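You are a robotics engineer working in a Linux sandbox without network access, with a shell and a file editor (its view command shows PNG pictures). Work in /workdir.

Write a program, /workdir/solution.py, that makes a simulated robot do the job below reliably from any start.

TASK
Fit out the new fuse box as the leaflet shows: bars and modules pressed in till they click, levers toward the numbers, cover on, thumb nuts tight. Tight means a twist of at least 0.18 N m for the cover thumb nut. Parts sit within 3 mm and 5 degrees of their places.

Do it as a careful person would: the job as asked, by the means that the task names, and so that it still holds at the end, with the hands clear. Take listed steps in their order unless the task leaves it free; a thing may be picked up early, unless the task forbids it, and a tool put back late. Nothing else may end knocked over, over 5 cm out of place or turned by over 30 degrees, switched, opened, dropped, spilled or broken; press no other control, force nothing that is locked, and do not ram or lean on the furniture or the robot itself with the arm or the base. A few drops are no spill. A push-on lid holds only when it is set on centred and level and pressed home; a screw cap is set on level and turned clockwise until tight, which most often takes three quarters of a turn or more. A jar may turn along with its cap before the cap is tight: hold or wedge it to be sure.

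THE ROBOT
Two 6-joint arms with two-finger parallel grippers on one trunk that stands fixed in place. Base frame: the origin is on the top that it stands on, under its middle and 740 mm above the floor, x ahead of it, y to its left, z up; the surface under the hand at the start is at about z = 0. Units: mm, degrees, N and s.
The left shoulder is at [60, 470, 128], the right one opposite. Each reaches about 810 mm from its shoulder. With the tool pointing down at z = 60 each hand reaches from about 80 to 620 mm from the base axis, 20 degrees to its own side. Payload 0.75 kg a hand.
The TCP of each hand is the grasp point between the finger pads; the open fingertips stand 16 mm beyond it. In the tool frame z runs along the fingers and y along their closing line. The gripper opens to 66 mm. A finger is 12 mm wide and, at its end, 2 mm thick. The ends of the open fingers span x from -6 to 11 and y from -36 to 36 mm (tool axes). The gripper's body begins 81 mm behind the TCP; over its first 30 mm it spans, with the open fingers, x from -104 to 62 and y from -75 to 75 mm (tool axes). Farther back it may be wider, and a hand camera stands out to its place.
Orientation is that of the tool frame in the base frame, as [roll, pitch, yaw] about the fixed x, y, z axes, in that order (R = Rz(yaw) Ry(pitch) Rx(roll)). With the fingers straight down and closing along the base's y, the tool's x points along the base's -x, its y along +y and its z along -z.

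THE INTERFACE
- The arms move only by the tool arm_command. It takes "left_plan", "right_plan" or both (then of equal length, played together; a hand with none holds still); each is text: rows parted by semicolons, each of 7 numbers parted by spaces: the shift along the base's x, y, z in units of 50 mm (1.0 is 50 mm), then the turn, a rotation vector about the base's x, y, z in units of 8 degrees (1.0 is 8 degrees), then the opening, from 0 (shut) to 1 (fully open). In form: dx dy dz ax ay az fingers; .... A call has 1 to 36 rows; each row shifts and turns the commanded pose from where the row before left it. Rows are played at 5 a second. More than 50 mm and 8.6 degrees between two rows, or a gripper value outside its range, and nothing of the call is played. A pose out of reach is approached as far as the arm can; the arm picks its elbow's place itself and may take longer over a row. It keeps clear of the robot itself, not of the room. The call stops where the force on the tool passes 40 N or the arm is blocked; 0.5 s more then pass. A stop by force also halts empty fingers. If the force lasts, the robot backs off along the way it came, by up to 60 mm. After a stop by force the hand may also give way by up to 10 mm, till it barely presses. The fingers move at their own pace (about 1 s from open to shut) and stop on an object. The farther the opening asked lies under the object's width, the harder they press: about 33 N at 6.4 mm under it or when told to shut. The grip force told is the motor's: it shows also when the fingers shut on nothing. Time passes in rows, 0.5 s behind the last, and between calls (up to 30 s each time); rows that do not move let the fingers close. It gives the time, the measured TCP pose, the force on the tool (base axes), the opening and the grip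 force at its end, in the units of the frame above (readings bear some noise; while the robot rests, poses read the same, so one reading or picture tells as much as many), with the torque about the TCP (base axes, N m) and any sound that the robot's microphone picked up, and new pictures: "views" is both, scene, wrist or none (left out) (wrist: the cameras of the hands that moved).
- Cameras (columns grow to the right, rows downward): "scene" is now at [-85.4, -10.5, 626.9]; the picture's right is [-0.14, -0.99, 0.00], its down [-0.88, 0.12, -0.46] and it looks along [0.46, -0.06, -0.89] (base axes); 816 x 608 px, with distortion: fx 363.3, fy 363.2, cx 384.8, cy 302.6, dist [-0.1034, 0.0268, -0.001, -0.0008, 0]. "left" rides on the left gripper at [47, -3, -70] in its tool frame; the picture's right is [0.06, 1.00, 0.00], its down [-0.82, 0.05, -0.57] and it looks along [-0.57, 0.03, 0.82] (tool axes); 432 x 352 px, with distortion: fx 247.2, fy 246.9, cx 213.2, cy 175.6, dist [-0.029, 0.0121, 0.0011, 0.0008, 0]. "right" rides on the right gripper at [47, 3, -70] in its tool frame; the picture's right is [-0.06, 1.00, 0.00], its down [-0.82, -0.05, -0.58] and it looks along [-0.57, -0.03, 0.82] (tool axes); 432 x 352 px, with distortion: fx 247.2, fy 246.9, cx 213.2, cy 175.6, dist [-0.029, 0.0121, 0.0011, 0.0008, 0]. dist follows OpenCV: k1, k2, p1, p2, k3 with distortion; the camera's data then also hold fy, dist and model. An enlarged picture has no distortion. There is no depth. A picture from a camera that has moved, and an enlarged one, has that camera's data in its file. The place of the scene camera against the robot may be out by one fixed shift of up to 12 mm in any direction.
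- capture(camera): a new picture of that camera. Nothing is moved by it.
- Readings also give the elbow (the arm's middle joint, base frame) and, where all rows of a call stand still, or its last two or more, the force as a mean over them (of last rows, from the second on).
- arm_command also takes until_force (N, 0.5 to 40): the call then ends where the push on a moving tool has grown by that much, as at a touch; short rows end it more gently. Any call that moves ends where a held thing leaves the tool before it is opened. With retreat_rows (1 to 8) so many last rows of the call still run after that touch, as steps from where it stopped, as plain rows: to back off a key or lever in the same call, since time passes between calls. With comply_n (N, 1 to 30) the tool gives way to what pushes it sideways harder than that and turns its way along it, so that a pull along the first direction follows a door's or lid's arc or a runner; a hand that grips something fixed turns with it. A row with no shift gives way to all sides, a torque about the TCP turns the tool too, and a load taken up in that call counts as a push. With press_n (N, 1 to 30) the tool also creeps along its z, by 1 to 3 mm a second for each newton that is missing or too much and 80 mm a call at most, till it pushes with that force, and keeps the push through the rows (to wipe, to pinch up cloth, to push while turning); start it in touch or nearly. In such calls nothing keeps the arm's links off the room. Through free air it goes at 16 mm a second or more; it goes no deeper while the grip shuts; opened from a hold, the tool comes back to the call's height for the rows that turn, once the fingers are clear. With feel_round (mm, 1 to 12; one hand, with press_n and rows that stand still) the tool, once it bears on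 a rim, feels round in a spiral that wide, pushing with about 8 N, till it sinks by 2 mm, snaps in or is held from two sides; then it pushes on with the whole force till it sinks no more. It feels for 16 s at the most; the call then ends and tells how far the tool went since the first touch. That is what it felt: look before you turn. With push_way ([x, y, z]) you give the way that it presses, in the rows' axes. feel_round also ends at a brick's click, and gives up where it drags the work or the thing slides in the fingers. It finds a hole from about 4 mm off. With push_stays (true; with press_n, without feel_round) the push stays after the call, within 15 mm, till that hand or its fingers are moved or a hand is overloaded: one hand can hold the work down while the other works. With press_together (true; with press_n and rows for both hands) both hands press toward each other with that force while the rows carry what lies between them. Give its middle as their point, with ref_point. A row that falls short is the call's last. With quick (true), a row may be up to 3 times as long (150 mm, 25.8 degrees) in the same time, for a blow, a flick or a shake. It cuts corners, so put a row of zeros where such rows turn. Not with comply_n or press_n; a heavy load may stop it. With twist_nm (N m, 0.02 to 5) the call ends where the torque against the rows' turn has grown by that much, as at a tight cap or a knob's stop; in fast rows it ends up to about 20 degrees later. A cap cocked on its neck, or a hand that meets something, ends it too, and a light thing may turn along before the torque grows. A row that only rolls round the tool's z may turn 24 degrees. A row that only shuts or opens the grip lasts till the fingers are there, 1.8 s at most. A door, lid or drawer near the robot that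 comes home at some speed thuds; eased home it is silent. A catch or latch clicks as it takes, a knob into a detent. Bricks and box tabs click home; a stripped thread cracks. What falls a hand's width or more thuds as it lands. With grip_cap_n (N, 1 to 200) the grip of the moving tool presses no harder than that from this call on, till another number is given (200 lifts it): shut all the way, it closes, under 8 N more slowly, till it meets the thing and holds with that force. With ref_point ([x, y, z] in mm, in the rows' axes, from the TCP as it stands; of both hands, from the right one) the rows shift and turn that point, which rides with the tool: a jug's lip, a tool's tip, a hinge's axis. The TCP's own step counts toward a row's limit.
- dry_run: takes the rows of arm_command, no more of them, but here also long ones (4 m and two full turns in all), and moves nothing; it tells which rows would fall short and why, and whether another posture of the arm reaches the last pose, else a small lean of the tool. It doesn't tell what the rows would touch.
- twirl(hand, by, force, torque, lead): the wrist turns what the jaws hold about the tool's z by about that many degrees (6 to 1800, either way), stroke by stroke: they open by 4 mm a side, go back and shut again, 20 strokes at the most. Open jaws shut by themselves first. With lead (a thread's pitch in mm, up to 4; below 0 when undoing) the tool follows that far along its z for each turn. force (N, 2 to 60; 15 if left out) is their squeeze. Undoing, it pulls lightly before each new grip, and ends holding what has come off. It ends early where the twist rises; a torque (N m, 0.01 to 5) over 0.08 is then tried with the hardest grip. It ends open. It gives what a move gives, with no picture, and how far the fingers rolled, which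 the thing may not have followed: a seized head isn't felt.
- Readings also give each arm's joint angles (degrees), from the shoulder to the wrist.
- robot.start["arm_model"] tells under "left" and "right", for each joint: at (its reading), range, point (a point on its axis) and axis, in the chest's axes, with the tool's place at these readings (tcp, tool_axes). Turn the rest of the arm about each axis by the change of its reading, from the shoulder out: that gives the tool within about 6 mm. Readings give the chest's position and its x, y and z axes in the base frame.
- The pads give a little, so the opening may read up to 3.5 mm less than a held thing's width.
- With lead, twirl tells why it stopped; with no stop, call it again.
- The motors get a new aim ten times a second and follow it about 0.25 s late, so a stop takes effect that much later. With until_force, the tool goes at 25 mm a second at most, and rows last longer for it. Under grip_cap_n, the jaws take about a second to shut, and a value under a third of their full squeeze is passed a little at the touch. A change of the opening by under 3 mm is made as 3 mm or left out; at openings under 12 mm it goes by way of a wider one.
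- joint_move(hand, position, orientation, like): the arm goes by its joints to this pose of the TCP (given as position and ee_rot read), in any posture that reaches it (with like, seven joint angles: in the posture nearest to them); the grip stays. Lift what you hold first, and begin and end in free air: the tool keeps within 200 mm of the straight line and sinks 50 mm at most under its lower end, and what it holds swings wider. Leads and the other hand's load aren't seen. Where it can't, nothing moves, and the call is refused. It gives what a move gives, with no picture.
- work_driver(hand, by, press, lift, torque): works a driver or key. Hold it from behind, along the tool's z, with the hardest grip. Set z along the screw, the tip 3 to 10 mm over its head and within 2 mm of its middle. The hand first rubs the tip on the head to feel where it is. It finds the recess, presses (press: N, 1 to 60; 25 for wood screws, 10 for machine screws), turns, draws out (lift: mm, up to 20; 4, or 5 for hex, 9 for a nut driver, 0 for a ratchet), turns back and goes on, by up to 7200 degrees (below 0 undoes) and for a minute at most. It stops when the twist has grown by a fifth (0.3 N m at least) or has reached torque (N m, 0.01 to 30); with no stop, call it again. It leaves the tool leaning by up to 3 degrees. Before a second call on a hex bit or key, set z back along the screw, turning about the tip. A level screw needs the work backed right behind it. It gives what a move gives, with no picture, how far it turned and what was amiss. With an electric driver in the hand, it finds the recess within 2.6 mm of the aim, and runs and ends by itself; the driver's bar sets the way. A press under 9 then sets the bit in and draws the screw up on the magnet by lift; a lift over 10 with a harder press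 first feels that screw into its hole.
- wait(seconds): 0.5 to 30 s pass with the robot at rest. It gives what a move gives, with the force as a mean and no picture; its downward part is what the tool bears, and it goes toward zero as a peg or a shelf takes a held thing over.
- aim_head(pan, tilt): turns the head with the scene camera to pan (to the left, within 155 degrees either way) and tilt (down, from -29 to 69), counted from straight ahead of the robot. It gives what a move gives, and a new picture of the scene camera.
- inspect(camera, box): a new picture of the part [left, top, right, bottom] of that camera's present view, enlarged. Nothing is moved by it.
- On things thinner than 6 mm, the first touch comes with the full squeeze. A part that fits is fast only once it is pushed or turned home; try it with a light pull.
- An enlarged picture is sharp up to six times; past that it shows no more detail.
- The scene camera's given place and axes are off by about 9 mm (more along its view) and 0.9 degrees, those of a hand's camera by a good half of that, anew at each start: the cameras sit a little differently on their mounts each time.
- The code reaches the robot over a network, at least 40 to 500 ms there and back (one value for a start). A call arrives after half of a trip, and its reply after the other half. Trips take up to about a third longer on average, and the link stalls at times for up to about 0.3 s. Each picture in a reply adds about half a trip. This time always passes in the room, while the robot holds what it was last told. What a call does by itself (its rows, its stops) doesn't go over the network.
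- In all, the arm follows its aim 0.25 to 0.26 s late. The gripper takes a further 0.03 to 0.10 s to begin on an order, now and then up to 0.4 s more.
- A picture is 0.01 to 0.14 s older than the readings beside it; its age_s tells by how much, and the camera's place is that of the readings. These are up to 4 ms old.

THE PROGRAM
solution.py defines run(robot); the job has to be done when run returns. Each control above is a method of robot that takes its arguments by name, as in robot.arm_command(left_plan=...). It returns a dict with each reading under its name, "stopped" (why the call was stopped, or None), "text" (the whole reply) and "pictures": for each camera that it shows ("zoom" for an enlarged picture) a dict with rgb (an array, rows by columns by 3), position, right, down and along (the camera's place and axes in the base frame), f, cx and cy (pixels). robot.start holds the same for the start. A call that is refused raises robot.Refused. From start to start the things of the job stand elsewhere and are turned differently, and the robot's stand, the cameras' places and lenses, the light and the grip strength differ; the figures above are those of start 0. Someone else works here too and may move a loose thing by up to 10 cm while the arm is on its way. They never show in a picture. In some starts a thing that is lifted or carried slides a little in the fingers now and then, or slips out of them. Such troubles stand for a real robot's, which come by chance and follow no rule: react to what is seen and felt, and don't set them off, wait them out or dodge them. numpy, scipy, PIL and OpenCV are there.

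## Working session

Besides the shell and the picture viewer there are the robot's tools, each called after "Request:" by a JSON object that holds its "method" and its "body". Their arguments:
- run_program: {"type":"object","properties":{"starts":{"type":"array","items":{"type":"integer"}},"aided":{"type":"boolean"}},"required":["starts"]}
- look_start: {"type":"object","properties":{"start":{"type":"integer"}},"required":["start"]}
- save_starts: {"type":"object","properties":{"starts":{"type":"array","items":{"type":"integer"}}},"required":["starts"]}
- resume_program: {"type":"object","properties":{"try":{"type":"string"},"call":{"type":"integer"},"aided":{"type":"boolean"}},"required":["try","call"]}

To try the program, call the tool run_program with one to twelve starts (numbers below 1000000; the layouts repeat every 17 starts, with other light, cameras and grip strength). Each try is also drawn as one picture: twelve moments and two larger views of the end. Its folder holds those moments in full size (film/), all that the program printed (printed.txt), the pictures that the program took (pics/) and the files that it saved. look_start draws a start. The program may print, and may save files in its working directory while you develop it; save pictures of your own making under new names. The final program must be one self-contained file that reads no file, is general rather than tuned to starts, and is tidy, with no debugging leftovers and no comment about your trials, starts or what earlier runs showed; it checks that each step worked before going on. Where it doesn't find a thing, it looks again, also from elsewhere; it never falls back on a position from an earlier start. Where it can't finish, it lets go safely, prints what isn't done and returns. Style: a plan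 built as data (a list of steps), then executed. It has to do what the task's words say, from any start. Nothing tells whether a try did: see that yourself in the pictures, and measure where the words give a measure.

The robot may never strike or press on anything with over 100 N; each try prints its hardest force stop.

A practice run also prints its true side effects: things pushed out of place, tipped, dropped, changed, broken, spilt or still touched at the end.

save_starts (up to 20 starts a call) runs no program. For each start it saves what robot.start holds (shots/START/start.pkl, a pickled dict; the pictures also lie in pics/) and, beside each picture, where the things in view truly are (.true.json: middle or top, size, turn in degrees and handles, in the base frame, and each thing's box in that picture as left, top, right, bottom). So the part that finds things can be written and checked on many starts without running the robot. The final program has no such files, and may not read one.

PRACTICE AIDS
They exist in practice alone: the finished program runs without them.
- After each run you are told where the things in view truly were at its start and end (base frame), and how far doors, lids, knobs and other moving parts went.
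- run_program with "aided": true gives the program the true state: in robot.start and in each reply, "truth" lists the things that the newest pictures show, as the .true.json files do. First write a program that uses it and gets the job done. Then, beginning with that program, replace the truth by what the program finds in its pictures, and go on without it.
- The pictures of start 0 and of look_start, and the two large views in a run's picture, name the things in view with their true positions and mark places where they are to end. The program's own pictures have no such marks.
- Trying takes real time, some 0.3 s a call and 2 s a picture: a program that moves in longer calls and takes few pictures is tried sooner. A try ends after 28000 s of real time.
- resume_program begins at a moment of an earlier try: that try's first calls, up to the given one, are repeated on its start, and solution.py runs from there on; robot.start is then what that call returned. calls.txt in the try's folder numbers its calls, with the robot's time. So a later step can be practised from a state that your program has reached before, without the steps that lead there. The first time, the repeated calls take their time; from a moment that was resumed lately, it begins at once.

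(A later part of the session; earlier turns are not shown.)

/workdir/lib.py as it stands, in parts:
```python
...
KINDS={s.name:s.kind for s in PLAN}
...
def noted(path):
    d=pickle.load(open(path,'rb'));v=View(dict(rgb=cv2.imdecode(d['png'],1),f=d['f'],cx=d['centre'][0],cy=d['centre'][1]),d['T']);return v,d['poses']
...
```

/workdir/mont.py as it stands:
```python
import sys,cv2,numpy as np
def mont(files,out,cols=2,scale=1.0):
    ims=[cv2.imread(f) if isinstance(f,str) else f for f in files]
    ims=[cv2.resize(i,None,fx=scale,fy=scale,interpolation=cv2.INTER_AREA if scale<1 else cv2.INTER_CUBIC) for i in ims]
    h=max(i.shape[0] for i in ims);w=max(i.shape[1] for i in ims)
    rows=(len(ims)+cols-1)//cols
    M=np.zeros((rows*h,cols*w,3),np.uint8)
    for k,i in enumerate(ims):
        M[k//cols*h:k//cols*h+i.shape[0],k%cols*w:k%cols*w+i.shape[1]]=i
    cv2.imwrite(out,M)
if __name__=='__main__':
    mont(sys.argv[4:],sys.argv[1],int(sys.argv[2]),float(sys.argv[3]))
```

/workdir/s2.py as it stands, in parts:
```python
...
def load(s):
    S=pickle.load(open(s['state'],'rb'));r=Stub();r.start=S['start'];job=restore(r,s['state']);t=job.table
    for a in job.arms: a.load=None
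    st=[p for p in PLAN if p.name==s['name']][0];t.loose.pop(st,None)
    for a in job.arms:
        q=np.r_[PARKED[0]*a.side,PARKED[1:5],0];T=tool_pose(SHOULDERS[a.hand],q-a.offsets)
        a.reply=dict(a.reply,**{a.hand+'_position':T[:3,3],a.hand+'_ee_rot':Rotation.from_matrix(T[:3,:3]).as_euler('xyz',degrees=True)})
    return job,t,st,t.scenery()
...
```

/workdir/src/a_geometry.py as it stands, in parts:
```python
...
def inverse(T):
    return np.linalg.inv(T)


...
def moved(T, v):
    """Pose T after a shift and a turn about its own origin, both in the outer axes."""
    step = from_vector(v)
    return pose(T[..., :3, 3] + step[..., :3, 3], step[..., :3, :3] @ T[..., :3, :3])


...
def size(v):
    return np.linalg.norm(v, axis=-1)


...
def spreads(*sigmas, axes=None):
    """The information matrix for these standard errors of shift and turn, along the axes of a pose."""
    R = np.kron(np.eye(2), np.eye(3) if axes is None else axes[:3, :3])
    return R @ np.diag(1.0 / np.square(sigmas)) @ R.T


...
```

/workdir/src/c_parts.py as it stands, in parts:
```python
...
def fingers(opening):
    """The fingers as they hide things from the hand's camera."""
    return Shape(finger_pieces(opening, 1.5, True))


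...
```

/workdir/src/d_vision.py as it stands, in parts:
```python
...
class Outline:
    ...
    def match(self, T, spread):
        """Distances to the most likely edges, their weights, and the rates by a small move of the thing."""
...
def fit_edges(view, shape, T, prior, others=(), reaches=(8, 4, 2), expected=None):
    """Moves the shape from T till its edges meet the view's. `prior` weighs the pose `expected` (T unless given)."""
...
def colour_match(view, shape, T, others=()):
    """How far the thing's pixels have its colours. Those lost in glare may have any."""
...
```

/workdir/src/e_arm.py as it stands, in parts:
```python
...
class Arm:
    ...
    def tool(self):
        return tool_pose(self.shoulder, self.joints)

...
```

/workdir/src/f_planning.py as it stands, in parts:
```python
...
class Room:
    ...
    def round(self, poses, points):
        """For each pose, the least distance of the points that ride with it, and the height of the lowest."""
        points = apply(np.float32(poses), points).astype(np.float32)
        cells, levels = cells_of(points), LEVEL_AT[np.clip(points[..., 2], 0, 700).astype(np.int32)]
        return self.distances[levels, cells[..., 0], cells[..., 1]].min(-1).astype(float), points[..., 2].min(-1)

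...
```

```bash
cd /workdir && cat lib.py | sed -n 1,70p; cat dev_full.py; cat tr.sh
```

```text
"""dev: load the sources into one namespace"""
import os;os.environ['OPENBLAS_NUM_THREADS']='1'
import glob,pickle,time,sys
for f in sorted(glob.glob('/workdir/src/*.py')): exec(compile(open(f).read(),f,'exec'))
from mont import mont
cv2.setNumThreads(1)
np.set_printoptions(suppress=True,linewidth=2000,precision=2)
def draw(view,things,scale=2,crop=None,others=(),r=12):
    im=cv2.resize(view.rgb[:,:,::-1],None,fx=scale,fy=scale,interpolation=cv2.INTER_CUBIC)
    for k,(sh,T) in enumerate(things):
        o=Outline(view,sh,T,[t for t in things if t[1] is not T]+list(others),5000)
        for u,v in (o.pixels+0.5)*scale-0.5: cv2.circle(im,(int(u*16),int(v*16)),r,[(255,0,255),(0,255,0),(255,128,0),(0,0,255)][k%4],-1,cv2.LINE_AA,4)
    if crop is not None:
        sh,T=things[0];uv=view.project(apply(T,sh.vertices))*scale;a=np.maximum(uv.min(0)-crop,0).astype(int);b=(uv.max(0)+crop).astype(int)
        im=im[a[1]:b[1],a[0]:b[0]]
    return im
def oldlog(s): return pickle.load(open(sorted(glob.glob(f'/workdir/runs/0[01]?_start{s}/log.pkl'))[-1],'rb'))
KINDS={s.name:s.kind for s in PLAN}
TN={'neutral terminal bar':['neutral bar'],'earth terminal bar':['earth bar'],'main switch':['main switch'],'earth leakage switch':['earth leakage switch'],'blank module':['blank module'],'fuse box cover':['cover'],
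    'circuit breaker':[c+' breaker' for c in ('yellow','blue','orange','green','purple')],'cover thumb nut':['first thumb nut','second thumb nut'],'fuse box base':['base'],'fuse box leaflet':['leaflet']}
KINDS['base']=BASE;KINDS['leaflet']=LEAFLET
def truth_poses(truth):
    out={};cnt={}
    for t in truth:
        if t['name'] not in TN: continue
        k=cnt.get(t['name'],0);cnt[t['name']]=k+1;n=TN[t['name']][k];kind=KINDS[n];x,y,z=t['centre'];yaw=t['yaw']
        if t['tilt']<45: T=shift(x,y,t['foot_top_z'][0])@turn(2,yaw)
        elif 'bar' in n: T=shift(x,y,z)@turn(2,yaw)@turn(0,90)@shift(z=-11.5)
        else: T=shift(x,y,z)@turn(2,yaw+180)@turn(1,-90)@shift(z=-t['size'][2]/2)
        out[n]=T
    return out
class FakeRobot:
    def __init__(s,n):
        d=glob.glob(f'/workdir/runs/01[23]_start{n}')[0];s.S=pickle.load(open(d+'/survey.pkl','rb'));s.start=s.S['start'];s.big=cv2.imread(d+'/big.jpg')[:,:,::-1];s.n=0
        s.arms=[Arm(s,h) for h in('left','right')]
        for a in s.arms: a.reply=s.S['reply']
        s.truth=truth_poses(s.start['truth'])
    def inspect(s,camera,box):
        s.n+=1
        if box[2]-box[0]>800: return {'pictures':{'zoom':s.S['full']}}
        c=s.start['pictures']['scene'];Kb=s.S['Kb'];l,t,r,b=box
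        p=cv2.undistortPoints(np.array([[[l,t],[r,t],[l,b],[r,b]]],float),np.array([[c['f'],0,c['cx']],[0,c['f'],c['cy']],[0,0,1]]),c['dist'],P=Kb)[:,0] if 0 else cv2.undistortPoints(np.array([[l,t],[r,t],[l,b],[r,b]],float)[:,None],np.array([[c['f'],0,c['cx']],[0,c['f'],c['cy']],[0,0,1]]),c['dist'],P=Kb)[:,0]
        lo,hi=p.min(0),p.max(0);k=816/(hi-lo)[0]
        im=cv2.warpAffine(s.big,np.array([[k,0,-lo[0]*k],[0,k,-lo[1]*k]]),(816,606))
        return {'pictures':{'zoom':dict(s.S['full'],rgb=im,f=Kb[0,0]*k,cx=(Kb[0,2]-lo[0])*k,cy=(Kb[1,2]-lo[1])*k)}}
SURV=[34,36,38,40,41,42,44,47,48,50]
NOTE={'n':0,'robot':None,'quiet':False}
def note(*a,view=None,draw=None,**k):
    NOTE['n']+=1;r=NOTE['robot']
    line=' '.join(('%.2f'%x if isinstance(x,float) else str(np.round(x,1)) if isinstance(x,np.ndarray) else str(x)) for x in a)
    if r is None:
        if not NOTE['quiet']: print(line)
        return
    with open('log.txt','a') as f: f.write('%d c%d t%.0f %s\n'%(NOTE['n'],r.calls,r.time,line))
    if view is not None:
        cv2.imwrite('n%04d.jpg'%NOTE['n'],globals()['draw'](view,draw or [],2,r=12),[cv2.IMWRITE_JPEG_QUALITY,85])
        pickle.dump(dict(png=cv2.imencode('.png',view.rgb)[1],f=view.f,centre=view.centre,T=view.T,poses=[T for _,T in draw or []]),open('n%04d.pkl'%NOTE['n'],'wb'))
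def noted(path):
    d=pickle.load(open(path,'rb'));v=View(dict(rgb=cv2.imdecode(d['png'],1),f=d['f'],cx=d['centre'][0],cy=d['centre'][1]),d['T']);return v,d['poses']
class Spy:
    """counts calls, keeps truth"""
    def __init__(s,robot): s._r=robot;s.calls=0;s.time=robot.start.get('time_s',0);s.start=robot.start;s.Refused=robot.Refused;NOTE['robot']=s
    def __getattr__(s,n):
        def call(**k):
            out=getattr(s._r,n)(**k);s.calls+=1;s.time=out.get('time_s',s.time)
            if 'text' in out and n!='inspect':
                with open('replies.txt','a') as f: f.write('c%d %s %s\n%s\n'%(s.calls,n,{a:(b if not isinstance(b,str) else b.count(';')+1) for a,b in k.items()},out['text']))
            return out
        return call
    def truth(s,cam='scene'): return truth_poses(s.capture(camera=cam).get('truth',[]))
import sys; sys.path.insert(0,'/workdir')
from lib import *
import traceback
def run(robot):
    robot=Spy(robot);t0=time.time()
    try:
        job=Job(robot);job.prepare();save(job,'prep')
        for T in job.table.leaflets:
            if job.table.view.shows(job.table.view.project(T[:3,3]),0): note('leaflet',view=job.table.look(apply(T,LEAFLET.shape.vertices)))
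        for k,st in enumerate(PLAN):
            job.carry_out(st);save(job,str(k))
            t=robot.truth()
            if 'base' in t and st.name in t: note('TRUTH',st.name,difference(inverse(t['base'])@t[st.name],st.seat),t['base'][:2,3])
        job.finish();print('DONE cpu %.0f real %.0f'%(time.process_time(),time.time()-t0))
    except Exception: note('FAILED',traceback.format_exc());print(traceback.format_exc()[-120:])
#!/bin/bash
# troubles and worst truth errors of a run
for d in /workdir/runs/$1_start*; do echo == $(basename $d); grep -E "TROUBLE|shoved|FAILED" $d/log.txt | sed -E 's/the commanded pose.*//; s/Trouble\(//' | cut -c1-150; grep TRUTH $d/log.txt | grep -v nut | sed -E 's/.*TRUTH [a-z ]+\[([^]]*)\].*/\1/' | awk '{for(i=1;i<=3;i++){v=$i<0?-$i:$i;if(v>m[i])m[i]=v}} END{print "worst",m[1],m[2],m[3],NR}'; done
```

```bash
cd /workdir && python - <<'E'
import cv2,json,numpy as np
from mont import mont
ims=[]
for r,ns in (('045_start153',(1052,1054,1056,1058)),('045_start155',(1041,1043,1045,1048))):
    for n in ns:
        i=cv2.imread(f'runs/{r}/pics/{n}_zoom.png');j=json.load(open(f'runs/{r}/pics/{n}_zoom.json'));print(n,j['position'],j['along'],j['right'])
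        ims.append(cv2.resize(np.uint8(255*(i[50:250,120:320]/255)**0.6),None,fx=2.4,fy=2.4,interpolation=cv2.INTER_CUBIC))
mont(ims,'view/a.png',4,1)
E
cat > solution.py <<'E'
def run(robot):
    print(robot.start['text'][:1500])
    t=robot.capture(camera='scene').get('truth',[])
    print([(x['name'][:14],x['centre'],x['yaw'],x['tilt']) for x in t if 'nut' in x['name'] or 'box' in x['name']])
E
```

```text
1052 [182.2, -11.7, 212.8] [-0.2079, 0.5571, -0.8041] [-0.8985, -0.4338, -0.0682]
1054 [184.2, -8.2, 186.9] [-0.2193, 0.5511, -0.8051] [-0.8939, -0.4444, -0.0606]
1056 [184.7, -9.2, 178.6] [-0.2205, 0.5553, -0.8019] [-0.8956, -0.4409, -0.059]
1058 [184.7, -11.1, 170.3] [-0.2117, 0.5602, -0.8009] [-0.8947, -0.4409, -0.072]
1041 [209.1, -197.4, 201.2] [-0.0449, 0.5427, -0.8387] [-0.9897, -0.1388, -0.0369]
1043 [209.0, -197.1, 188.9] [-0.047, 0.5369, -0.8424] [-0.9899, -0.1379, -0.0326]
1045 [209.0, -197.6, 180.9] [-0.052, 0.5367, -0.8421] [-0.9888, -0.146, -0.0321]
1048 [209.2, -198.3, 171.4] [-0.0507, 0.5397, -0.8403] [-0.9889, -0.1451, -0.0335]
```

View /workdir/view/a.png

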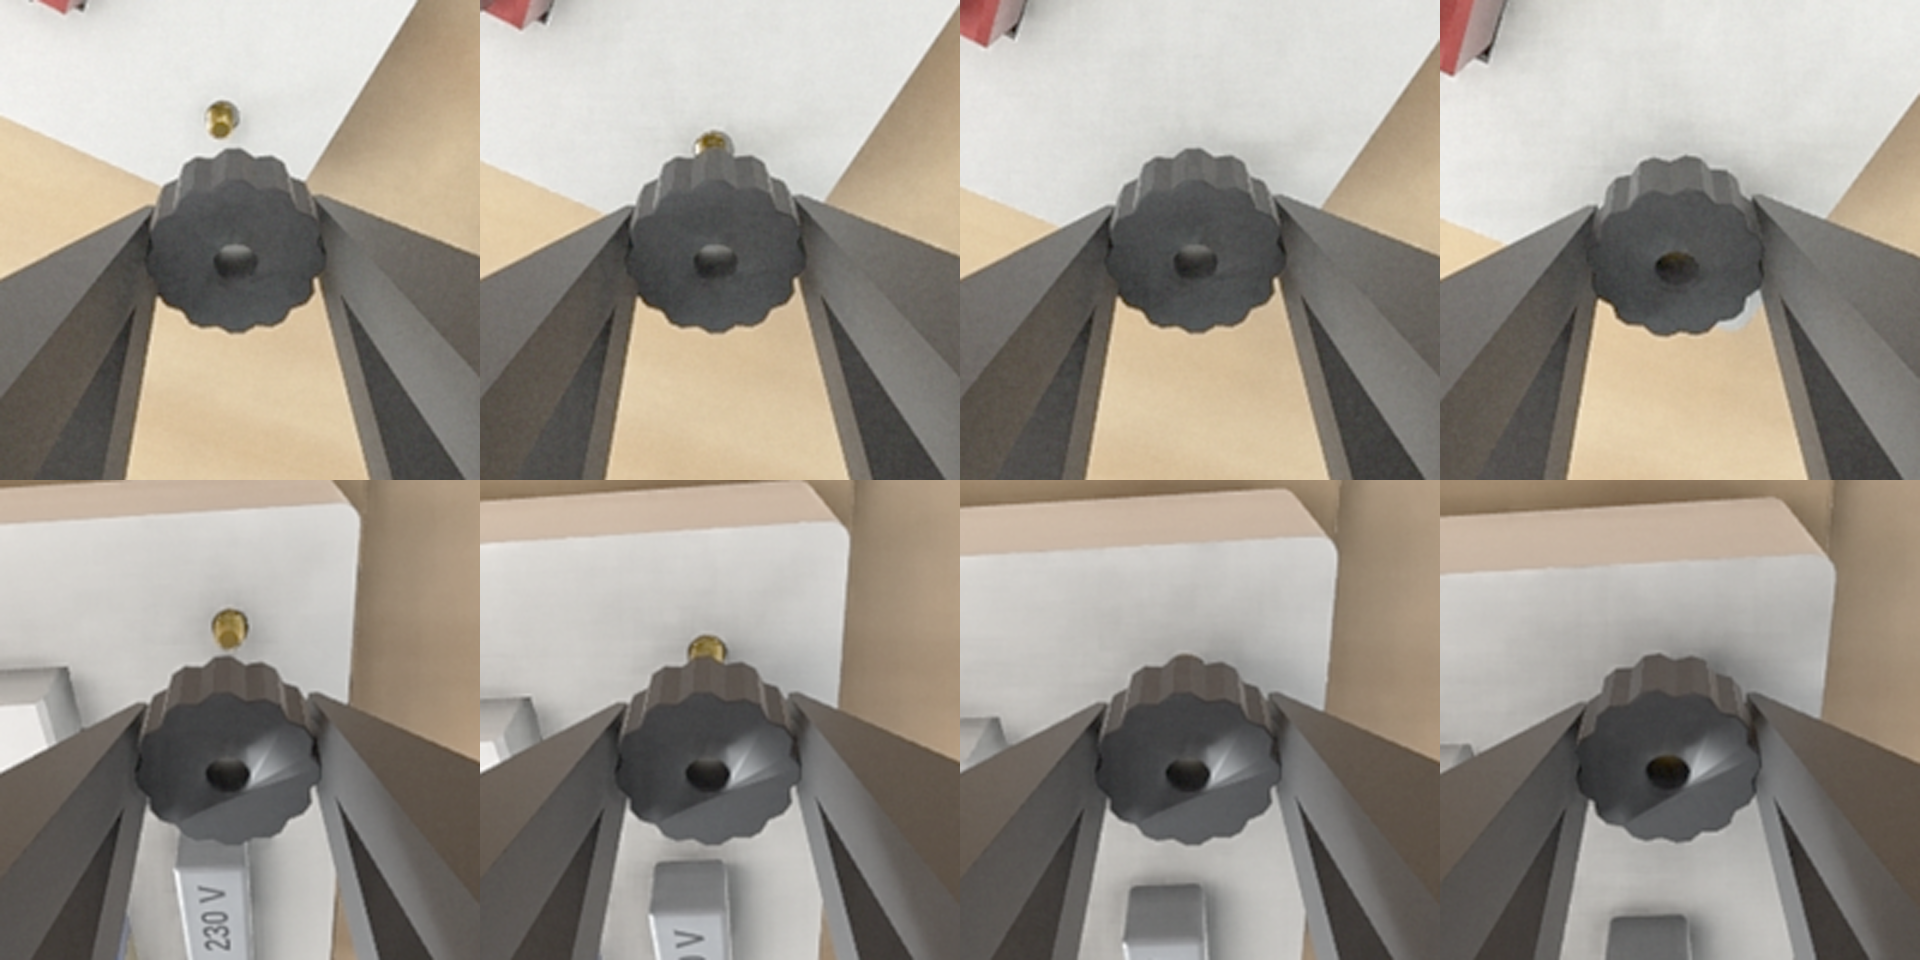

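Request:
{"method": "resume_program", "body": {"try": "045_start155", "call": 988, "aided": true}}

```text
start 155: the program ran to its end; ended at 1607 s after 1 calls; force stops 0; side effects: unit nut1 is still touched; picture: runs/046_start155/film.png
truly, at the start (base frame, mm): fuse box base middle [246.0, -49.0, 42.0], turned -83.0 degrees; fuse box cover middle [236.0, 257.0, 31.0], turned 37.0 degrees; neutral terminal bar middle [472.0, 241.0, 7.0], turned -132.0 degrees; earth terminal bar middle [496.0, 314.0, 7.0], turned -5.0 degrees; main switch middle [455.0, -331.0, 18.0], turned -174.0 degrees; earth leakage switch middle [167.0, -260.0, 18.0], turned -3.0 degrees; circuit breaker middle [318.0, -323.0, 37.0], turned -113.0 degrees; circuit breaker middle [305.0, -234.0, 37.0], turned -96.0 degrees; circuit breaker middle [261.0, -467.0, 37.0], turned -75.0 degrees; circuit breaker middle [265.0, -275.0, 37.0], turned -90.0 degrees; circuit breaker middle [222.0, -405.0, 37.0], turned -79.0 degrees; blank module middle [380.0, -451.0, 9.0], turned 31.0 degrees; cover thumb nut middle [431.0, 91.0, 9.0], turned -120.0 degrees; cover thumb nut middle [395.0, 13.0, 9.0], turned 178.0 degrees; fuse box leaflet middle [578.0, -19.0, 133.0], turned -90.0 degrees; stripped gear middle [220.0, -560.0, 10.0], turned -90.0 degrees
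truly, at the end (base frame, mm): fuse box base middle [246.0, -50.0, 42.0], turned -83.0 degrees; fuse box cover middle [246.0, -50.0, 62.0], turned -83.0 degrees; neutral terminal bar middle [301.0, 3.0, 48.0], turned 97.0 degrees; earth terminal bar middle [312.0, -88.0, 48.0], turned 97.0 degrees; main switch middle [237.0, 21.0, 61.0], turned -83.0 degrees; earth leakage switch middle [241.0, -15.0, 61.0], turned -83.0 degrees; circuit breaker middle [244.0, -41.0, 61.0], turned -83.0 degrees; circuit breaker middle [247.0, -59.0, 61.0], turned -83.0 degrees; circuit breaker middle [249.0, -78.0, 61.0], turned -83.0 degrees; circuit breaker middle [251.0, -95.0, 62.0], turned -83.0 degrees; circuit breaker middle [254.0, -113.0, 61.0], turned -82.0 degrees; blank module middle [256.0, -131.0, 57.0], turned -82.0 degrees; cover thumb nut middle [174.0, 40.0, 83.0], turned 8.0 degrees; cover thumb nut middle [199.0, -154.0, 98.0], turned 59.0 degrees; wing nut middle [380.0, 525.0, 11.0], turned -98.0 degrees; wing nut middle [440.0, 570.0, 11.0], turned -70.0 degrees
time_s: 1606.8
left_position: [404.8, 543.1, 393.4]
left_ee_rot: [-118.3, 34.9, -95.4]
left_force: [-0.3, 0.0, 0.8]
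left_moment: [-0.03, 0.01, -0.02]
left_gripper_width: 39.8
left_finger_force: 0.1
left_joint angles: [-12.2, -35.3, 0.0, 113.0, 0.7, 35.2, 50.8]
left_elbow: [-62.2, 444.0, 407.2]
right_position: [205.1, -155.4, 107.7]
right_ee_rot: [-178.4, -2.4, -78.3]
right_force: [-0.6, -0.3, -2.0]
right_moment: [0.05, -0.05, 0.0]
right_gripper_width: 24.0
right_finger_force: 29.2
right_joint angles: [66.8, 2.8, 0.0, 110.3, -2.9, 68.0, -33.8]
right_elbow: [89.0, -402.2, 424.8]
right joints allow a turn about the tool's z of: [200.0, -140.0]
chest position: [0.2, 0.0, 127.9]
chest axes: [[1.0, 0.0, 0.0], [0.0, 1.0, 0.0], [0.0, 0.0, 1.0]]
head pan, tilt: [-2.2, 67.1]
[('fuse box base', [246.0, -50.0, 42.0], -83.0, 0), ('fuse box cover', [246.0, -50.0, 62.0], -83.0, 0), ('cover thumb nu', [174.0, 40.0, 83.0], 8.0, 0), ('cover thumb nu', [199.0, -154.0, 98.0], 59.0, 0), ('wing nut', [380.0, 525.0, 11.0], -98.0, 0), ('wing nut', [440.0, 570.0, 11.0], -70.0, 0)]
```

Request:
{"method": "resume_program", "body": {"try": "045_start153", "call": 1004, "aided": true}}

```text
start 153: the program ran to its end; ended at 1177 s after 1 calls; force stops 0; side effects: unit nut1 is still touched; picture: runs/047_start153/film.png
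truly, at the start (base frame, mm): fuse box base middle [234.0, -80.0, 42.0], turned -91.0 degrees; fuse box cover middle [150.0, 215.0, 31.0], turned -86.0 degrees; neutral terminal bar middle [395.0, -48.0, 7.0], turned 124.0 degrees; earth terminal bar middle [473.0, 334.0, 7.0], turned 86.0 degrees; main switch middle [304.0, -294.0, 18.0], turned 148.0 degrees; earth leakage switch middle [391.0, -489.0, 18.0], turned 101.0 degrees; circuit breaker middle [97.0, -312.0, 37.0], turned -114.0 degrees; circuit breaker middle [200.0, -252.0, 37.0], turned -87.0 degrees; circuit breaker middle [236.0, -506.0, 37.0], turned -88.0 degrees; circuit breaker middle [197.0, -334.0, 37.0], turned -69.0 degrees; circuit breaker middle [297.0, -389.0, 37.0], turned -91.0 degrees; blank module middle [450.0, -374.0, 9.0], turned 148.0 degrees; cover thumb nut middle [350.0, 102.0, 9.0], turned 132.0 degrees; cover thumb nut middle [393.0, -138.0, 9.0], turned 147.0 degrees; fuse box leaflet middle [539.0, -55.0, 133.0], turned -90.0 degrees; line cleat middle [320.0, 375.0, 13.0], turned -84.0 degrees
truly, at the end (base frame, mm): fuse box base middle [232.0, -81.0, 42.0], turned -90.0 degrees; fuse box cover middle [232.0, -82.0, 62.0], turned -90.0 degrees; neutral terminal bar middle [293.0, -35.0, 48.0], turned -90.0 degrees; earth terminal bar middle [294.0, -127.0, 48.0], turned 90.0 degrees; main switch middle [232.0, -9.0, 61.0], turned -90.0 degrees; earth leakage switch middle [232.0, -45.0, 61.0], turned -90.0 degrees; circuit breaker middle [232.0, -72.0, 61.0], turned -90.0 degrees; circuit breaker middle [232.0, -91.0, 61.0], turned -90.0 degrees; circuit breaker middle [232.0, -109.0, 61.0], turned -90.0 degrees; circuit breaker middle [232.0, -126.0, 61.0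], turned -89.0 degrees; circuit breaker middle [232.0, -144.0, 62.0], turned -90.0 degrees; blank module middle [232.0, -163.0, 58.0], turned -90.0 degrees; cover thumb nut middle [350.0, 102.0, 9.0], turned 132.0 degrees; cover thumb nut middle [172.0, 17.0, 90.0], turned 90.0 degrees; fuse box leaflet middle [539.0, -55.0, 133.0], turned -90.0 degrees; line cleat middle [320.0, 375.0, 13.0], turned -84.0 degrees
time_s: 1176.6
left_position: [403.4, 547.7, 390.7]
left_ee_rot: [144.8, 61.3, 154.2]
left_force: [1.0, -0.4, 0.2]
left_moment: [-0.01, -0.02, -0.01]
left_gripper_width: 30.6
left_finger_force: 0.0
left_joint angles: [-12.5, -35.4, 0.0, 113.5, -0.7, 35.1, -16.8]
left_elbow: [-62.1, 442.9, 407.0]
right_position: [162.8, 32.4, 101.5]
right_ee_rot: [-176.3, 0.5, -60.0]
right_force: [-0.1, -0.6, -17.7]
right_moment: [0.24, -0.09, 0.05]
right_gripper_width: 24.3
right_finger_force: 33.3
right_joint angles: [79.4, 31.5, 0.0, 68.4, -2.5, 77.3, -40.2]
right_elbow: [98.0, -265.9, 353.1]
right joints allow a turn about the tool's z of: [210.0, -130.0]
chest position: [0.1, -0.1, 128.1]
chest axes: [[1.0, 0.0, -0.0001], [0.0, 1.0, 0.0], [0.0001, 0.0, 1.0]]
head pan, tilt: [-42.0, 54.9]
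[('fuse box base', [232.0, -81.0, 42.0], -90.0, 0), ('fuse box cover', [232.0, -82.0, 62.0], -90.0, 0), ('cover thumb nu', [350.0, 102.0, 9.0], 132.0, 0), ('cover thumb nu', [172.0, 17.0, 90.0], 90.0, 0), ('fuse box leafl', [539.0, -55.0, 133.0], -90.0, 0)]
```

```bash
cd /workdir && sed -n '/^class Outline/,/^def facing/p' src/d_vision.py; grep -n "def nut_grips" -A14 src/c_parts.py; grep -n "def swayed" -A12 src/*.py
```

```text
class Outline:
    """The edges of a thing that a view should show, and the step in tone across each."""

    def __init__(self, view, shape, T, others=(), most=500):
        points, ways, _ = shape.edges
        index = np.flatnonzero(view.shows(view.project(apply(T, points))))
        index = index[::1 + len(index) // (3 * most)]
        index = index[shape.edges_seen(apply(inverse(T), view.eye), index)]
        index = index[~view.hidden(apply(T, points[index]), others)]
        index = index[np.unique(view.project(apply(T, points[index])) // 3 @ (1, 1000), return_index=True)[1]]
        self.view, self.index, self.local, self.ways = view, index, points[index], ways[index]
        self.place(T)
        sides = np.vstack([self.pixels + 0.7 * self.normals, self.pixels - 0.7 * self.normals])
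        _, colours, shade, _ = view.render(sides, [(shape, T), *others])
        self.steps = np.subtract(*tone_of(PALETTE[colours] * shade[:, None]).reshape(2, -1, 3))
        self.offsets = self.strengths = None

    def place(self, T):
        points = apply(T, self.local)
        self.pixels = self.view.project(points)
        self.along = unit(self.view.project(points + self.ways @ T[:3, :3].T * 0.2) - self.pixels)
        self.normals = self.along[:, ::-1] * (1, -1)

    def search(self, T, reach):
        """Finds the candidate edges within `reach` pixels across each sample."""
        self.place(T)
        steps = np.arange(-reach - 2, reach + 2.01, 0.5)
        line = self.pixels[:, None] + steps[:, None] * self.normals[:, None]
        corner = (self.view.width - 1, self.view.height - 1)
        profile = sum(sample(self.view.tone, np.clip(line + side * self.along[:, None], 0, corner))
                      for side in (-1.5, 0, 1.5))
        change = (profile[:, 2:] - profile[:, :-2]) / 3
        slope = size(change)
        before, here, after = slope[:, :-4], slope[:, 2:-2], slope[:, 4:]
        peak = (here >= slope[:, 1:-3]) & (here > slope[:, 3:-1])
        self.offsets = steps[3:-3] + np.clip((after - before) / (2 * (2 * here - before - after) + 1e-6), -0.5, 0.5)
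        self.strengths = peak * agreement(change[:, 2:-2], self.steps[:, None], 0.04)

    def match(self, T, spread):
        """Distances to the most likely edges, their weights, and the rates by a small move of the thing."""
        points = apply(T, self.local)
        distance = self.offsets - np.sum((self.view.project(points) - self.pixels) * self.normals, 1)[:, None]
        weight = self.strengths * np.exp(-0.5 * (distance / spread) ** 2)
        best = (np.arange(len(points)), weight.argmax(1))
        local = (points - self.view.eye) @ self.view.T[:3, :3]
        rate = np.c_[self.normals, -np.sum(self.normals * local[:, :2], 1) / local[:, 2]] * self.view.f / local[:, 2:]
        rate = rate @ self.view.T[:3, :3].T
        return distance[best], weight[best], np.c_[rate, np.radians(np.cross(points - T[:3, 3], rate))]


@dataclass
class Fit:
    """A fitted pose, how well it is known, and the share of its edges that were found."""
    T: np.ndarray
    information: np.ndarray
    quality: float
    view: View = None


NO_FIT = Fit(np.eye(4), np.zeros((6, 6)), 0.0)


def by_quality(fit):
    return fit.quality


def fit_edges(view, shape, T, prior, others=(), reaches=(8, 4, 2), expected=None):
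    """Moves the shape from T till its edges meet the view's. `prior` weighs the pose `expected` (T unless given)."""
    expected = T if expected is None else expected
    fit = Fit(T, np.zeros((6, 6)), 0.0)
    for stage, reach in enumerate(reaches):
        if stage % 2 == 0:
            outline = Outline(view, shape, T, others)
        if len(outline.local) < 12:
            break
        outline.search(T, reach)
        for spread in np.geomspace(reach / 1.5, max(reach / 4, 0.8), 4):
            distance, weight, rate = outline.match(T, spread)
            scaled = weight / (0.3 * spread ** 2) / max(1.0, len(weight) / 80.0)
            information = rate.T @ (rate * scaled[:, None])
            pull = rate.T @ (scaled * distance) + prior @ difference(expected, T)
            T = moved(T, np.linalg.solve(information + prior, pull))
            fit = Fit(T, information, float(weight.mean()), view)
    return fit


def hunt(view, shape, T, prior, others=()):
    """The pose near T, within the prior's spread, whose edges agree best with the view; by a narrowing search."""
    outline = Outline(view, shape, T, others, 110)
    if len(outline.local) < 12:
        return T
    normals = outline.normals[None, :, :, None].astype(np.float32)
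    factor = np.linalg.cholesky(np.linalg.inv(prior))
    pixels = np.sqrt(np.mean(np.sum(np.square(outline_rates(outline, T) @ factor), 1)))
    blurs = [blur for blur in (6.0, 4.5, 3.0) if blur < pixels / 2] + [2.4, 1.8, 1.4, 1.0, 1.0]
    moves = RANDOM.standard_normal((int(np.clip(100 * pixels, 500, 3000)), 6)) @ factor.T
    for blur in blurs:
        slopes, seen = view.slopes(blur), view.project(apply(moved(T, moves), outline.local))
        change = sample(slopes[0], seen) * normals[:, :, 0] + sample(slopes[1], seen) * normals[:, :, 1]
        score = agreement(change, outline.steps, 0.07 / blur).mean(1) - 0.002 * np.sum(moves @ prior * moves, 1)
        best = moves[np.argsort(-score)[:16]]
        scatter = RANDOM.standard_normal((320, 16)) / 8 @ (best - best.mean(0))
        moves = np.vstack([best, np.repeat(best, 20, 0) + scatter])
    return moved(T, best[0])


def outline_rates(outline, T):
    outline.search(T, 1)
    return outline.match(T, 1.0)[2]


def as_seen(view, shape, T, others):
    """The shape with only those edges that a view shows well, each just where it shows it."""
    outline, twin = Outline(view, shape, T, others, 2000), copy.copy(shape)
    if len(outline.local):
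        outline.search(T, 2)
        distance, weight, rate = outline.match(T, 1.5)
        points = outline.local + (rate[:, :3] * (distance / size(rate[:, :3]) ** 2)[:, None]) @ T[:3, :3]
        if np.sum(weight > 0.35) > 40:
            edges = points, outline.ways, shape.edges[2][outline.index]
            twin.edges = tuple(values[weight > 0.35] for values in edges)
    return twin


def snugness(view, shape, T, others):
    """The share of the shape's edges that a view shows just where they should be."""
    outline = Outline(view, shape, T, others, 2000)
    if not len(outline.local):
        return 0.0
    outline.search(T, 1)
    return outline.match(T, 0.4)[1].mean()


def balanced(shares, amounts):
    """A mean of the colours' shares that is low where one colour is missing, even a rare one."""
    weights = np.sqrt(amounts) + 1e-6
    return np.exp(np.sum(weights * np.log(shares + 0.1), 0) / weights.sum(0)) - 0.1


def colour_match(view, shape, T, others=()):
    """How far the thing's pixels have its colours. Those lost in glare may have any."""
    corners = np.clip(view.project(apply(T, shape.vertices)), 0, (view.width, view.height))
    pixels = RANDOM.uniform(corners.min(0), corners.max(0), (1500, 2))
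    pixels = pixels[view.shows(pixels)]
    which, colours, _, _ = view.render(pixels, [(shape, T), *others])
    found, amounts = np.unique(colours[which == 0], return_counts=True)
    glare = np.float32(view.rgb.min(-1) > 240) / 2
    shares = [sample(np.maximum(view.likeness(colour), glare), pixels[None, (which == 0) & (colours == colour)]).mean()
              for colour in found]
    return float(balanced(np.array(shares), amounts)) if shares else 0.0


def sight(view, shape, T, prior, others=(), tries=1):
    """Finds the shape near T. Further tries start from the best so far."""
    best = Fit(T, np.zeros((6, 6)), -1.0)
    for attempt in range(tries):
        start = hunt(view, shape, best.T, prior * (1, 3)[attempt % 2], others)
        fit = fit_edges(view, shape, start, prior, others, (4, 2, 2), T)
        best = max(best, fit, key=by_quality)
    return best


# ---------------------------------------------------------------------------
# Searching a picture for a thing that rests on the table
# ---------------------------------------------------------------------------

TABLE_LOW, TABLE_HIGH = np.array([-40.0, -1000.0]), np.array([700.0, 1000.0])


def facing(view, shape, poses):
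141:def nut_grips():
142-    """Across the knurl: from above to screw it on, slanting to fetch it from afar."""
143-    return [grip for yaw in range(0, 180, 30) for lean in (0, 20, -20, 35, -35)
144-            for grip in grips((0, 0, 4.0 + abs(lean) / 12), turn(2, yaw) @ turn(1, lean), 26, 40,
145-                              seat_cost=np.inf if lean else 0)]
146-
147-
148-def cover_grips():
149-    return [grip for lean in (0, 15, -15, 30, -30)
150-            for grip in grips((0, -52, 46.0 + abs(lean) / 12), turn(1, lean), 16, 30, seat_cost=abs(lean) / 5)]
151-
152-
153-ACROSS_X, ACROSS_Y, ACROSS_Z = turn(2, 90), np.eye(4), turn(0, 90)
154-
155-
src/a_geometry.py:101:def swayed(centre, T, information):
src/a_geometry.py-102-    """The covariance of the pose T when it moves with a frame at `centre`, whose pose is known that well."""
src/a_geometry.py-103-    lever = np.eye(6)
src/a_geometry.py-104-    lever[:3, 3:] = np.radians(np.cross(np.eye(3), T[:3, 3] - centre)).T
src/a_geometry.py-105-    return lever @ np.linalg.inv(information) @ lever.T
src/a_geometry.py-106-
src/a_geometry.py-107-
src/a_geometry.py-108-DOWN = turn(1, 180)
src/a_geometry.py-109-
src/a_geometry.py-110-# ---------------------------------------------------------------------------
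src/a_geometry.py-111-# Arm kinematics. Joints: waist, shoulder, elbow, forearm roll, wrist, hand roll
src/a_geometry.py-112-# ---------------------------------------------------------------------------
src/a_geometry.py-113-
```

```bash
cd /workdir && for d in runs/039_* runs/040_* runs/041_*; do awk '/leg (first|second) thumb/{n=1} n&&/ lowered /{print prev; print $0} / load /{prev=$0}' $d/log.txt | sed -E 's/^[0-9]+ c[0-9]+ t[0-9]+ //' | paste - - ; done | tr -s ' ' | cut -c1-200
```

```text
load 0.45 0.46 24.50 [ 0.2 0. 1.4 -0.2 -0.1 -0.1]	lowered [-0. 0.9 4.6 -0. 0. 0.4] [-0.9, 2.6, 10.2] False False
load 0.77 0.69 24.70 [ 0.1 -0. -0.1 0.1 -0.1 0. ]	lowered [-0.3 -0.4 4.9 0.2 0. -0.2] [-0.7, -0.9, 7.1] False False
load 0.81 0.81 23.80 [-0.1 0.1 0.4 0.1 -0.4 0. ]	lowered [-0. -0.6 6.1 -0.1 0.1 -0.2] [-2.0, -2.6, 13.6] False False
load 0.61 0.62 23.80 [ 0.3 -0.2 0.3 -0.2 -0.6 0.1]	lowered [ 0.7 -0.7 5.8 0.2 -0.3 0.2] [1.5, 2.7, 13.1] False False
load 0.76 0.75 24.00 [-0.1 0. 0.3 0.1 -0.3 0. ]	lowered [-0.2 0.1 5.5 -0. 0. 0.2] [-0.6, 0.4, 7.2] False False
load 0.75 0.60 24.50 [-0.1 0. 0.1 0.1 -0.4 0. ]	lowered [-0.3 0.2 5. 0.4 0.1 0.1] [-2.2, -1.1, 12.1] False False
load 0.75 0.70 24.00 [ 0.2 -0.1 0.3 0. -0.1 0. ]	lowered [-0.3 -0.5 4.9 0.1 0.4 -0.1] [0.5, -0.3, -1.2] False True
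load 0.58 0.54 24.70 [ 0.9 0. 0.4 -0. -0.7 -0.2]	lowered [ 0.6 1.2 5. -0.7 0.1 -0.2] [0.4, 2.8, 11.0] False False
load 0.67 0.65 24.60 [ 0.2 -0. 0.6 0.1 0.1 -0. ]	lowered [ 0.2 -0.1 5.7 0.1 -0. 0.1] [-2.6, -1.7, 10.8] False False
load 0.74 0.74 23.90 [ 0.3 -0.1 0.2 -0. 0.1 0.1]	lowered [-0.1 -0.5 5.1 0.3 0.6 0. ] [-0.4, -1.9, 6.7] False False
load 0.78 0.80 24.00 [-0.2 -0.1 0.3 -0.4 0.2 0. ]	lowered [-0.1 -0.3 5.4 -0. -0.3 -0.2] [-0.4, 1.6, 11.7] False False
load 0.64 0.63 24.00 [ 0.4 -0.1 0.7 -0. -0.4 -0. ]	lowered [ 1. -1. 5.5 -0.7 0. -0.1] [-0.8, -2.4, 11.9] False False
load 0.72 0.73 24.80 [ 0.2 0.1 1.1 -0.2 -0.9 0.1]	lowered [-0.7 0.3 4.8 -0. 0.7 -0.6] [-1.7, -0.5, 13.9] False False
load 0.67 0.62 23.80 [-0.2 -0.1 0.2 -0.1 0.4 -0. ]	lowered [-0.7 0.2 5. 0.1 -0.1 -0.1] [-0.9, -0.9, 10.7] False False
load 0.78 0.67 24.50 [ 0. -0. 0.4 0.1 0.3 0. ]	lowered [ 0.1 -0.3 5.8 0.2 -0.1 -0.1] [-0.5, 0.7, 10.0] False False
load 0.36 0.45 23.90 [ -1.9 -0.2 -4. 0.5 -25. 0.3]	lowered [-2. -0.3 8.1 0.6 25. -0.1] [-0.9, -1.5, 9.1] False False
load 0.73 0.69 23.90 [ 0.5 0. 0.8 -0.2 -0.4 -0. ]	lowered [ 0.8 -0.3 4.8 0.3 0.5 -0. ] [-1.1, -3.2, 11.2] False False
load 0.73 0.64 25.00 [-0.4 -0.1 0.1 -0.1 -1. 0.1]	lowered [ 0.1 -0.3 3.7 -0. -1. -0.2] [0.9, -0.3, 8.5] False False
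load 0.64 0.62 23.80 [-0.4 0.1 0.1 -0.3 -0.1 0.1]	lowered [-0.6 -0. 4.8 -0.4 -0.3 -0.5] [-0.7, -0.3, 5.2] False False
load 0.75 0.69 24.60 [-0.1 -0.1 0.1 0.2 -0.3 0. ]	lowered [-0.5 2.2 5.7 0.2 0.2 0.2] [-0.6, -1.6, 13.0] False False
load 0.64 0.65 24.00 [-0.1 -0.1 -1. -0.2 -0.4 0. ]	lowered [-1.9 0.1 7.1 -0.5 -0.3 0.3] [-0.1, -1.8, 11.3] False False
load 0.56 0.61 24.00 [ 0.5 -0.1 0.3 -0.2 0.8 0.1]	lowered [ 0.5 -0.9 4.9 0.6 -0.5 0.2] [0.9, -2.2, 9.0] False False
load 0.61 0.60 24.80 [-0.6 -0. 0.1 0.2 1.7 -0. ]	lowered [ 0.8 -0.8 5.2 1.6 -0.1 -0.4] [-1.8, -0.2, 0.1] False True
load 0.75 0.63 24.60 [ 0.1 0.1 -0.2 -0.1 -0.7 -0.1]	lowered [ 0.5 0.1 4.9 -0.7 -0.9 0.3] [-1.6, -0.7, 11.6] False False
load 0.68 0.64 25.00 [ 0.2 -0. 0.1 -0.3 -0.2 -0.1]	lowered [-0.4 -0.2 5. -0.2 0. 0.3] [0.6, -0.2, 9.3] False False
load 0.66 0.61 24.70 [ 0.5 -0.1 0.3 -0.2 -0.5 -0.1]	lowered [ 0.4 -0.2 5. 0.7 -0.2 0.2] [-0.7, 1.5, 11.5] False False
load 0.74 0.74 24.90 [ 0.1 -0.1 0.3 0.1 -0. -0.1]	lowered [ 0.3 -0.5 5.6 0.1 -0.2 -0.3] [-1.2, -1.8, 13.1] False False
load 0.67 0.67 24.80 [ 0.1 0. -0.1 0. -0. -0. ]	lowered [ 0.1 2.2 7.6 -0.2 -0.4 0.2] [-0.6, 2.1, 13.8] False False
load 0.67 0.69 24.80 [ 0.1 -0. -0. 0.2 -0.3 0. ]	lowered [-0.7 -0.4 5.6 -0. 0.3 -0.2] [-1.6, 4.3, 14.0] False False
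load 0.72 0.72 24.40 [0.1 0. 0.4 0.1 0. 0.1]	lowered [-0.5 -0.1 5.6 0.2 0.3 -0.2] [0.4, -1.2, 6.1] False False
load 0.75 0.65 24.60 [-0. 0. 0.1 0.1 -0. -0. ]	lowered [ 0.5 -0.4 5.9 0. 0.1 0.2] [-1.6, -0.3, 11.7] False False
load 0.73 0.63 24.60 [-0. 0.1 0.1 -0.2 -0.1 0. ]	lowered [-1.1 -0.6 5.3 -0.2 -0.2 -0.1] [-0.8, -1.5, 8.5] False False
load 0.78 0.66 23.90 [0.1 0. 0.3 0.2 0.8 0. ]	lowered [-0.9 -0.6 4.2 -0.5 -0.3 -0. ] [-2.4, -3.0, 6.5] False False
load 0.77 0.63 23.90 [-0.1 -0. 0.2 0.2 -0.2 -0.1]	lowered [ 0. -0.4 5.5 0.3 -0. -0.1] [-1.5, -1.2, 8.6] False False
```

```bash
cd /workdir && cat > v1.py <<'E'
from lib import *
import re
def nums(s): return np.array([float(x) for x in s.split()])
for d in sorted(glob.glob('runs/03[5-9]_*')+glob.glob('runs/04[0-4]_*')):
    if not os.path.exists(d+'/log.txt'): continue
    name=None;L=open(d+'/log.txt').read().splitlines()
    for k,l in enumerate(L):
        m=re.match(r'\d+ c\d+ t\d+ leg (.*?) (left|right) ',l)
        if m: name=m[1]
        m=re.match(r'(\d+) c\d+ t\d+ load ([\d.]+) ([\d.]+) ([\d.]+) \[(.*)\]',l)
        if m and name:
            n,near,far,w,df=int(m[1]),float(m[2]),float(m[3]),float(m[4]),nums(m[5])
            if far>max(1.2*near,0.38) and (size(df[:3])>2 or size(df[3:])>4) and os.path.exists(f'{d}/n{n:04d}.pkl'):
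                v,(T,tool)=noted(f'{d}/n{n:04d}.pkl');B=tool@moved(inverse(tool)@T,-df);sh=KINDS[name].shape
                oth=[(fingers(round(w)),tool)]
                q=[fit_edges(v,sh,P,spreads(.5,.5,.5,.5,.5,.5),oth,(2,2)).quality for P in (B,T)]
                c=[colour_match(v,sh,P,oth) for P in (B,T)]
                print(d[5:],n,name[:12],near,far,df,'plain',np.round(q,2),'col',np.round(c,2),'|',L[k-1].split()[3],L[k+1].split()[3] if k+1<len(L) else '')
E
python v1.py | tr -s ' '
```

```text
036_start116 559 cover 0.23 0.66 [ 0.1 -0.5 5.9 0.5 -0.1 0.1] plain [0.13 0.56] col [0.84 0.86] | load base
036_start116 615 first thumb 0.38 0.61 [ -0.5 0.1 -1.7 0.3 -19.7 0.2] plain [0.13 0.53] col [0.84 0.86] | line base
036_start118 65 neutral bar 0.44 0.76 [ 1. 0. 2.9 -0.7 0.9 0.4] plain [0.39 0.77] col [0.88 0.93] | load down
039_start133 576 first thumb 0.57 0.74 [-2.5 0.2 3.2 -0.3 3.5 0.2] plain [0.33 0.66] col [0.7 0.78] | load load
039_start133 577 first thumb 0.57 0.8 [-2.3 0.2 3.2 -0. 3.8 -0. ] plain [0.33 0.66] col [0.77 0.87] | load down
039_start134 80 neutral bar 0.53 0.64 [ 1.2 -0.5 0.4 0.2 13.3 0.1] plain [0.44 0.52] col [0.77 0.8 ] | load down
039_start134 640 blank module 0.34 0.7 [-0.5 -0.2 6.9 0.2 -0.7 -0.2] plain [0.17 0.62] col [0.93 1. ] | load load
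039_start134 652 blank module 0.34 0.66 [ 4. 0.1 0.9 -0. 3.5 -0.1] plain [0.35 0.62] col [1. 1.] | leg down
039_start134 740 cover 0.43 0.67 [-2.6 0.9 -1.2 -1. -3.3 0.1] plain [0.32 0.49] col [0.85 0.86] | line base
039_start134 746 cover 0.39 0.65 [-3.6 0.4 -0.9 -0.5 -4.9 -0.3] plain [0.34 0.48] col [0.93 0.93] | line base
039_start141 529 cover 0.47 0.62 [ 0.8 -1.4 -1.9 1.6 0.2 0.7] plain [0.38 0.42] col [0.89 0.9 ] | lowered base
040_start137 108 neutral bar 0.43 0.61 [ 0.4 -0. -0.2 -0.4 4.8 -0.4] plain [0.41 0.46] col [0.87 0.89] | load down
040_start138 80 neutral bar 0.55 0.77 [ 0.9 -0.4 0.7 0.7 10.9 0.3] plain [0.45 0.56] col [0.83 0.87] | load down
040_start138 216 main switch 0.19 0.72 [-0.1 -0.2 7.6 0.2 -0.1 0. ] plain [0.15 0.55] col [0.59 0.66] | load base
040_start138 347 earth leakag 0.22 0.78 [ 0.6 -0.6 5.2 0.5 0.5 0. ] plain [0.19 0.6 ] col [0.87 0.96] | load base
040_start138 452 orange break 0.21 0.72 [-0.2 -0.2 6.1 0.2 -0.3 0. ] plain [0.14 0.47] col [0.68 0.77] | hover base
040_start138 634 blank module 0.21 0.53 [ 3.9 0. 3.7 0. -0.9 0. ] plain [0.16 0.41] col [0.95 0.96] | load down
040_start138 834 second thumb 0.36 0.45 [ -1.9 -0.2 -4. 0.5 -25. 0.3] plain [0.54 0.57] col [0.9 0.89] | line base
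040_start139 66 neutral bar 0.24 0.52 [ 0.4 4.6 0.3 0.8 -0.3 -0.4] plain [0.21 0.52] col [0.3 0.86] | grip load
041_start142 290 yellow break 0.2 0.68 [ 0.4 0.1 6.2 -0.2 0.5 -0. ] plain [0.15 0.49] col [0.74 0.85] | load base
041_start142 470 purple break 0.19 0.65 [ 0.4 -0.2 6.5 0.2 0.4 -0.1] plain [0.13 0.46] col [0.64 0.75] | load base
041_start142 549 blank module 0.35 0.58 [-0. 0.1 4.9 -0.1 0.1 0.1] plain [0.13 0.3 ] col [0.91 0.97] | load base
041_start142 587 cover 0.58 0.73 [ 0.1 0.9 5.6 -1. -0. 0. ] plain [0.17 0.45] col [0.83 0.91] | load load
042_start143 11 blank module 0.42 0.52 [ 7.9 -0.4 -22.7 3.9 -20.8 0.6] plain [0.33 0.38] col [0.99 0.89] | load load
042_start143 12 blank module 0.32 0.72 [-7.8 0.2 22.6 -3.4 20.9 0. ] plain [0.23 0.58] col [0.89 0.99] | load down
043_start148 355 main switch 0.16 0.5 [ 3.9 0.1 4.5 0.1 -0.2 0.1] plain [0.12 0.47] col [0.56 0.58] | load down
043_start148 594 yellow break 0.27 0.66 [-1.3 -0.2 6.5 0.3 -1.4 0. ] plain [0.13 0.47] col [0.68 0.79] | load base
043_start148 840 green breake 0.15 0.65 [ 0.6 -0.1 5.7 0.1 0.8 0. ] plain [0.17 0.57] col [0.63 0.77] | load TROUBLE
043_start148 1403 second thumb 0.41 0.55 [ -3.7 -0.1 2.6 0.6 -10.2 -0.1] plain [0.37 0.4 ] col [0.62 0.64] | grip load
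043_start148 1404 second thumb 0.2 0.47 [ 3.6 -0.1 -2.5 -0.5 -3.1 0.3] plain [0.31 0.46] col [0.79 0.85] | load TROUBLE
043_start148 1471 second thumb 0.29 0.47 [-2.3 -0.3 4.4 0.2 -5.3 0.1] plain [0.34 0.34] col [0.62 0.64] | load TROUBLE
043_start148 1599 second thumb 0.28 0.5 [ 3.8 0.2 -11. 0.9 -7.4 0.5] plain [0.26 0.4 ] col [0.66 0.63] | load TROUBLE
043_start150 479 main switch 0.24 0.55 [-3.3 0.3 4.7 -1.7 -7.8 -0.8] plain [0.25 0.63] col [0.77 0.89] | load down
043_start150 1168 cover 0.2 0.69 [-0.3 0.3 7.3 -0.2 -0. -0. ] plain [0.22 0.62] col [0.79 0.89] | load load
043_start150 1320 first thumb 0.55 0.68 [ -3. -0.5 -1.3 -0.5 -20.2 -0.5] plain [0.42 0.51] col [0.49 0.5 ] | hover base
043_start151 99 neutral bar 0.52 0.69 [ 0.8 -0.1 -0.6 0.3 5.8 0.1] plain [0.48 0.58] col [0.85 0.83] | load down
```

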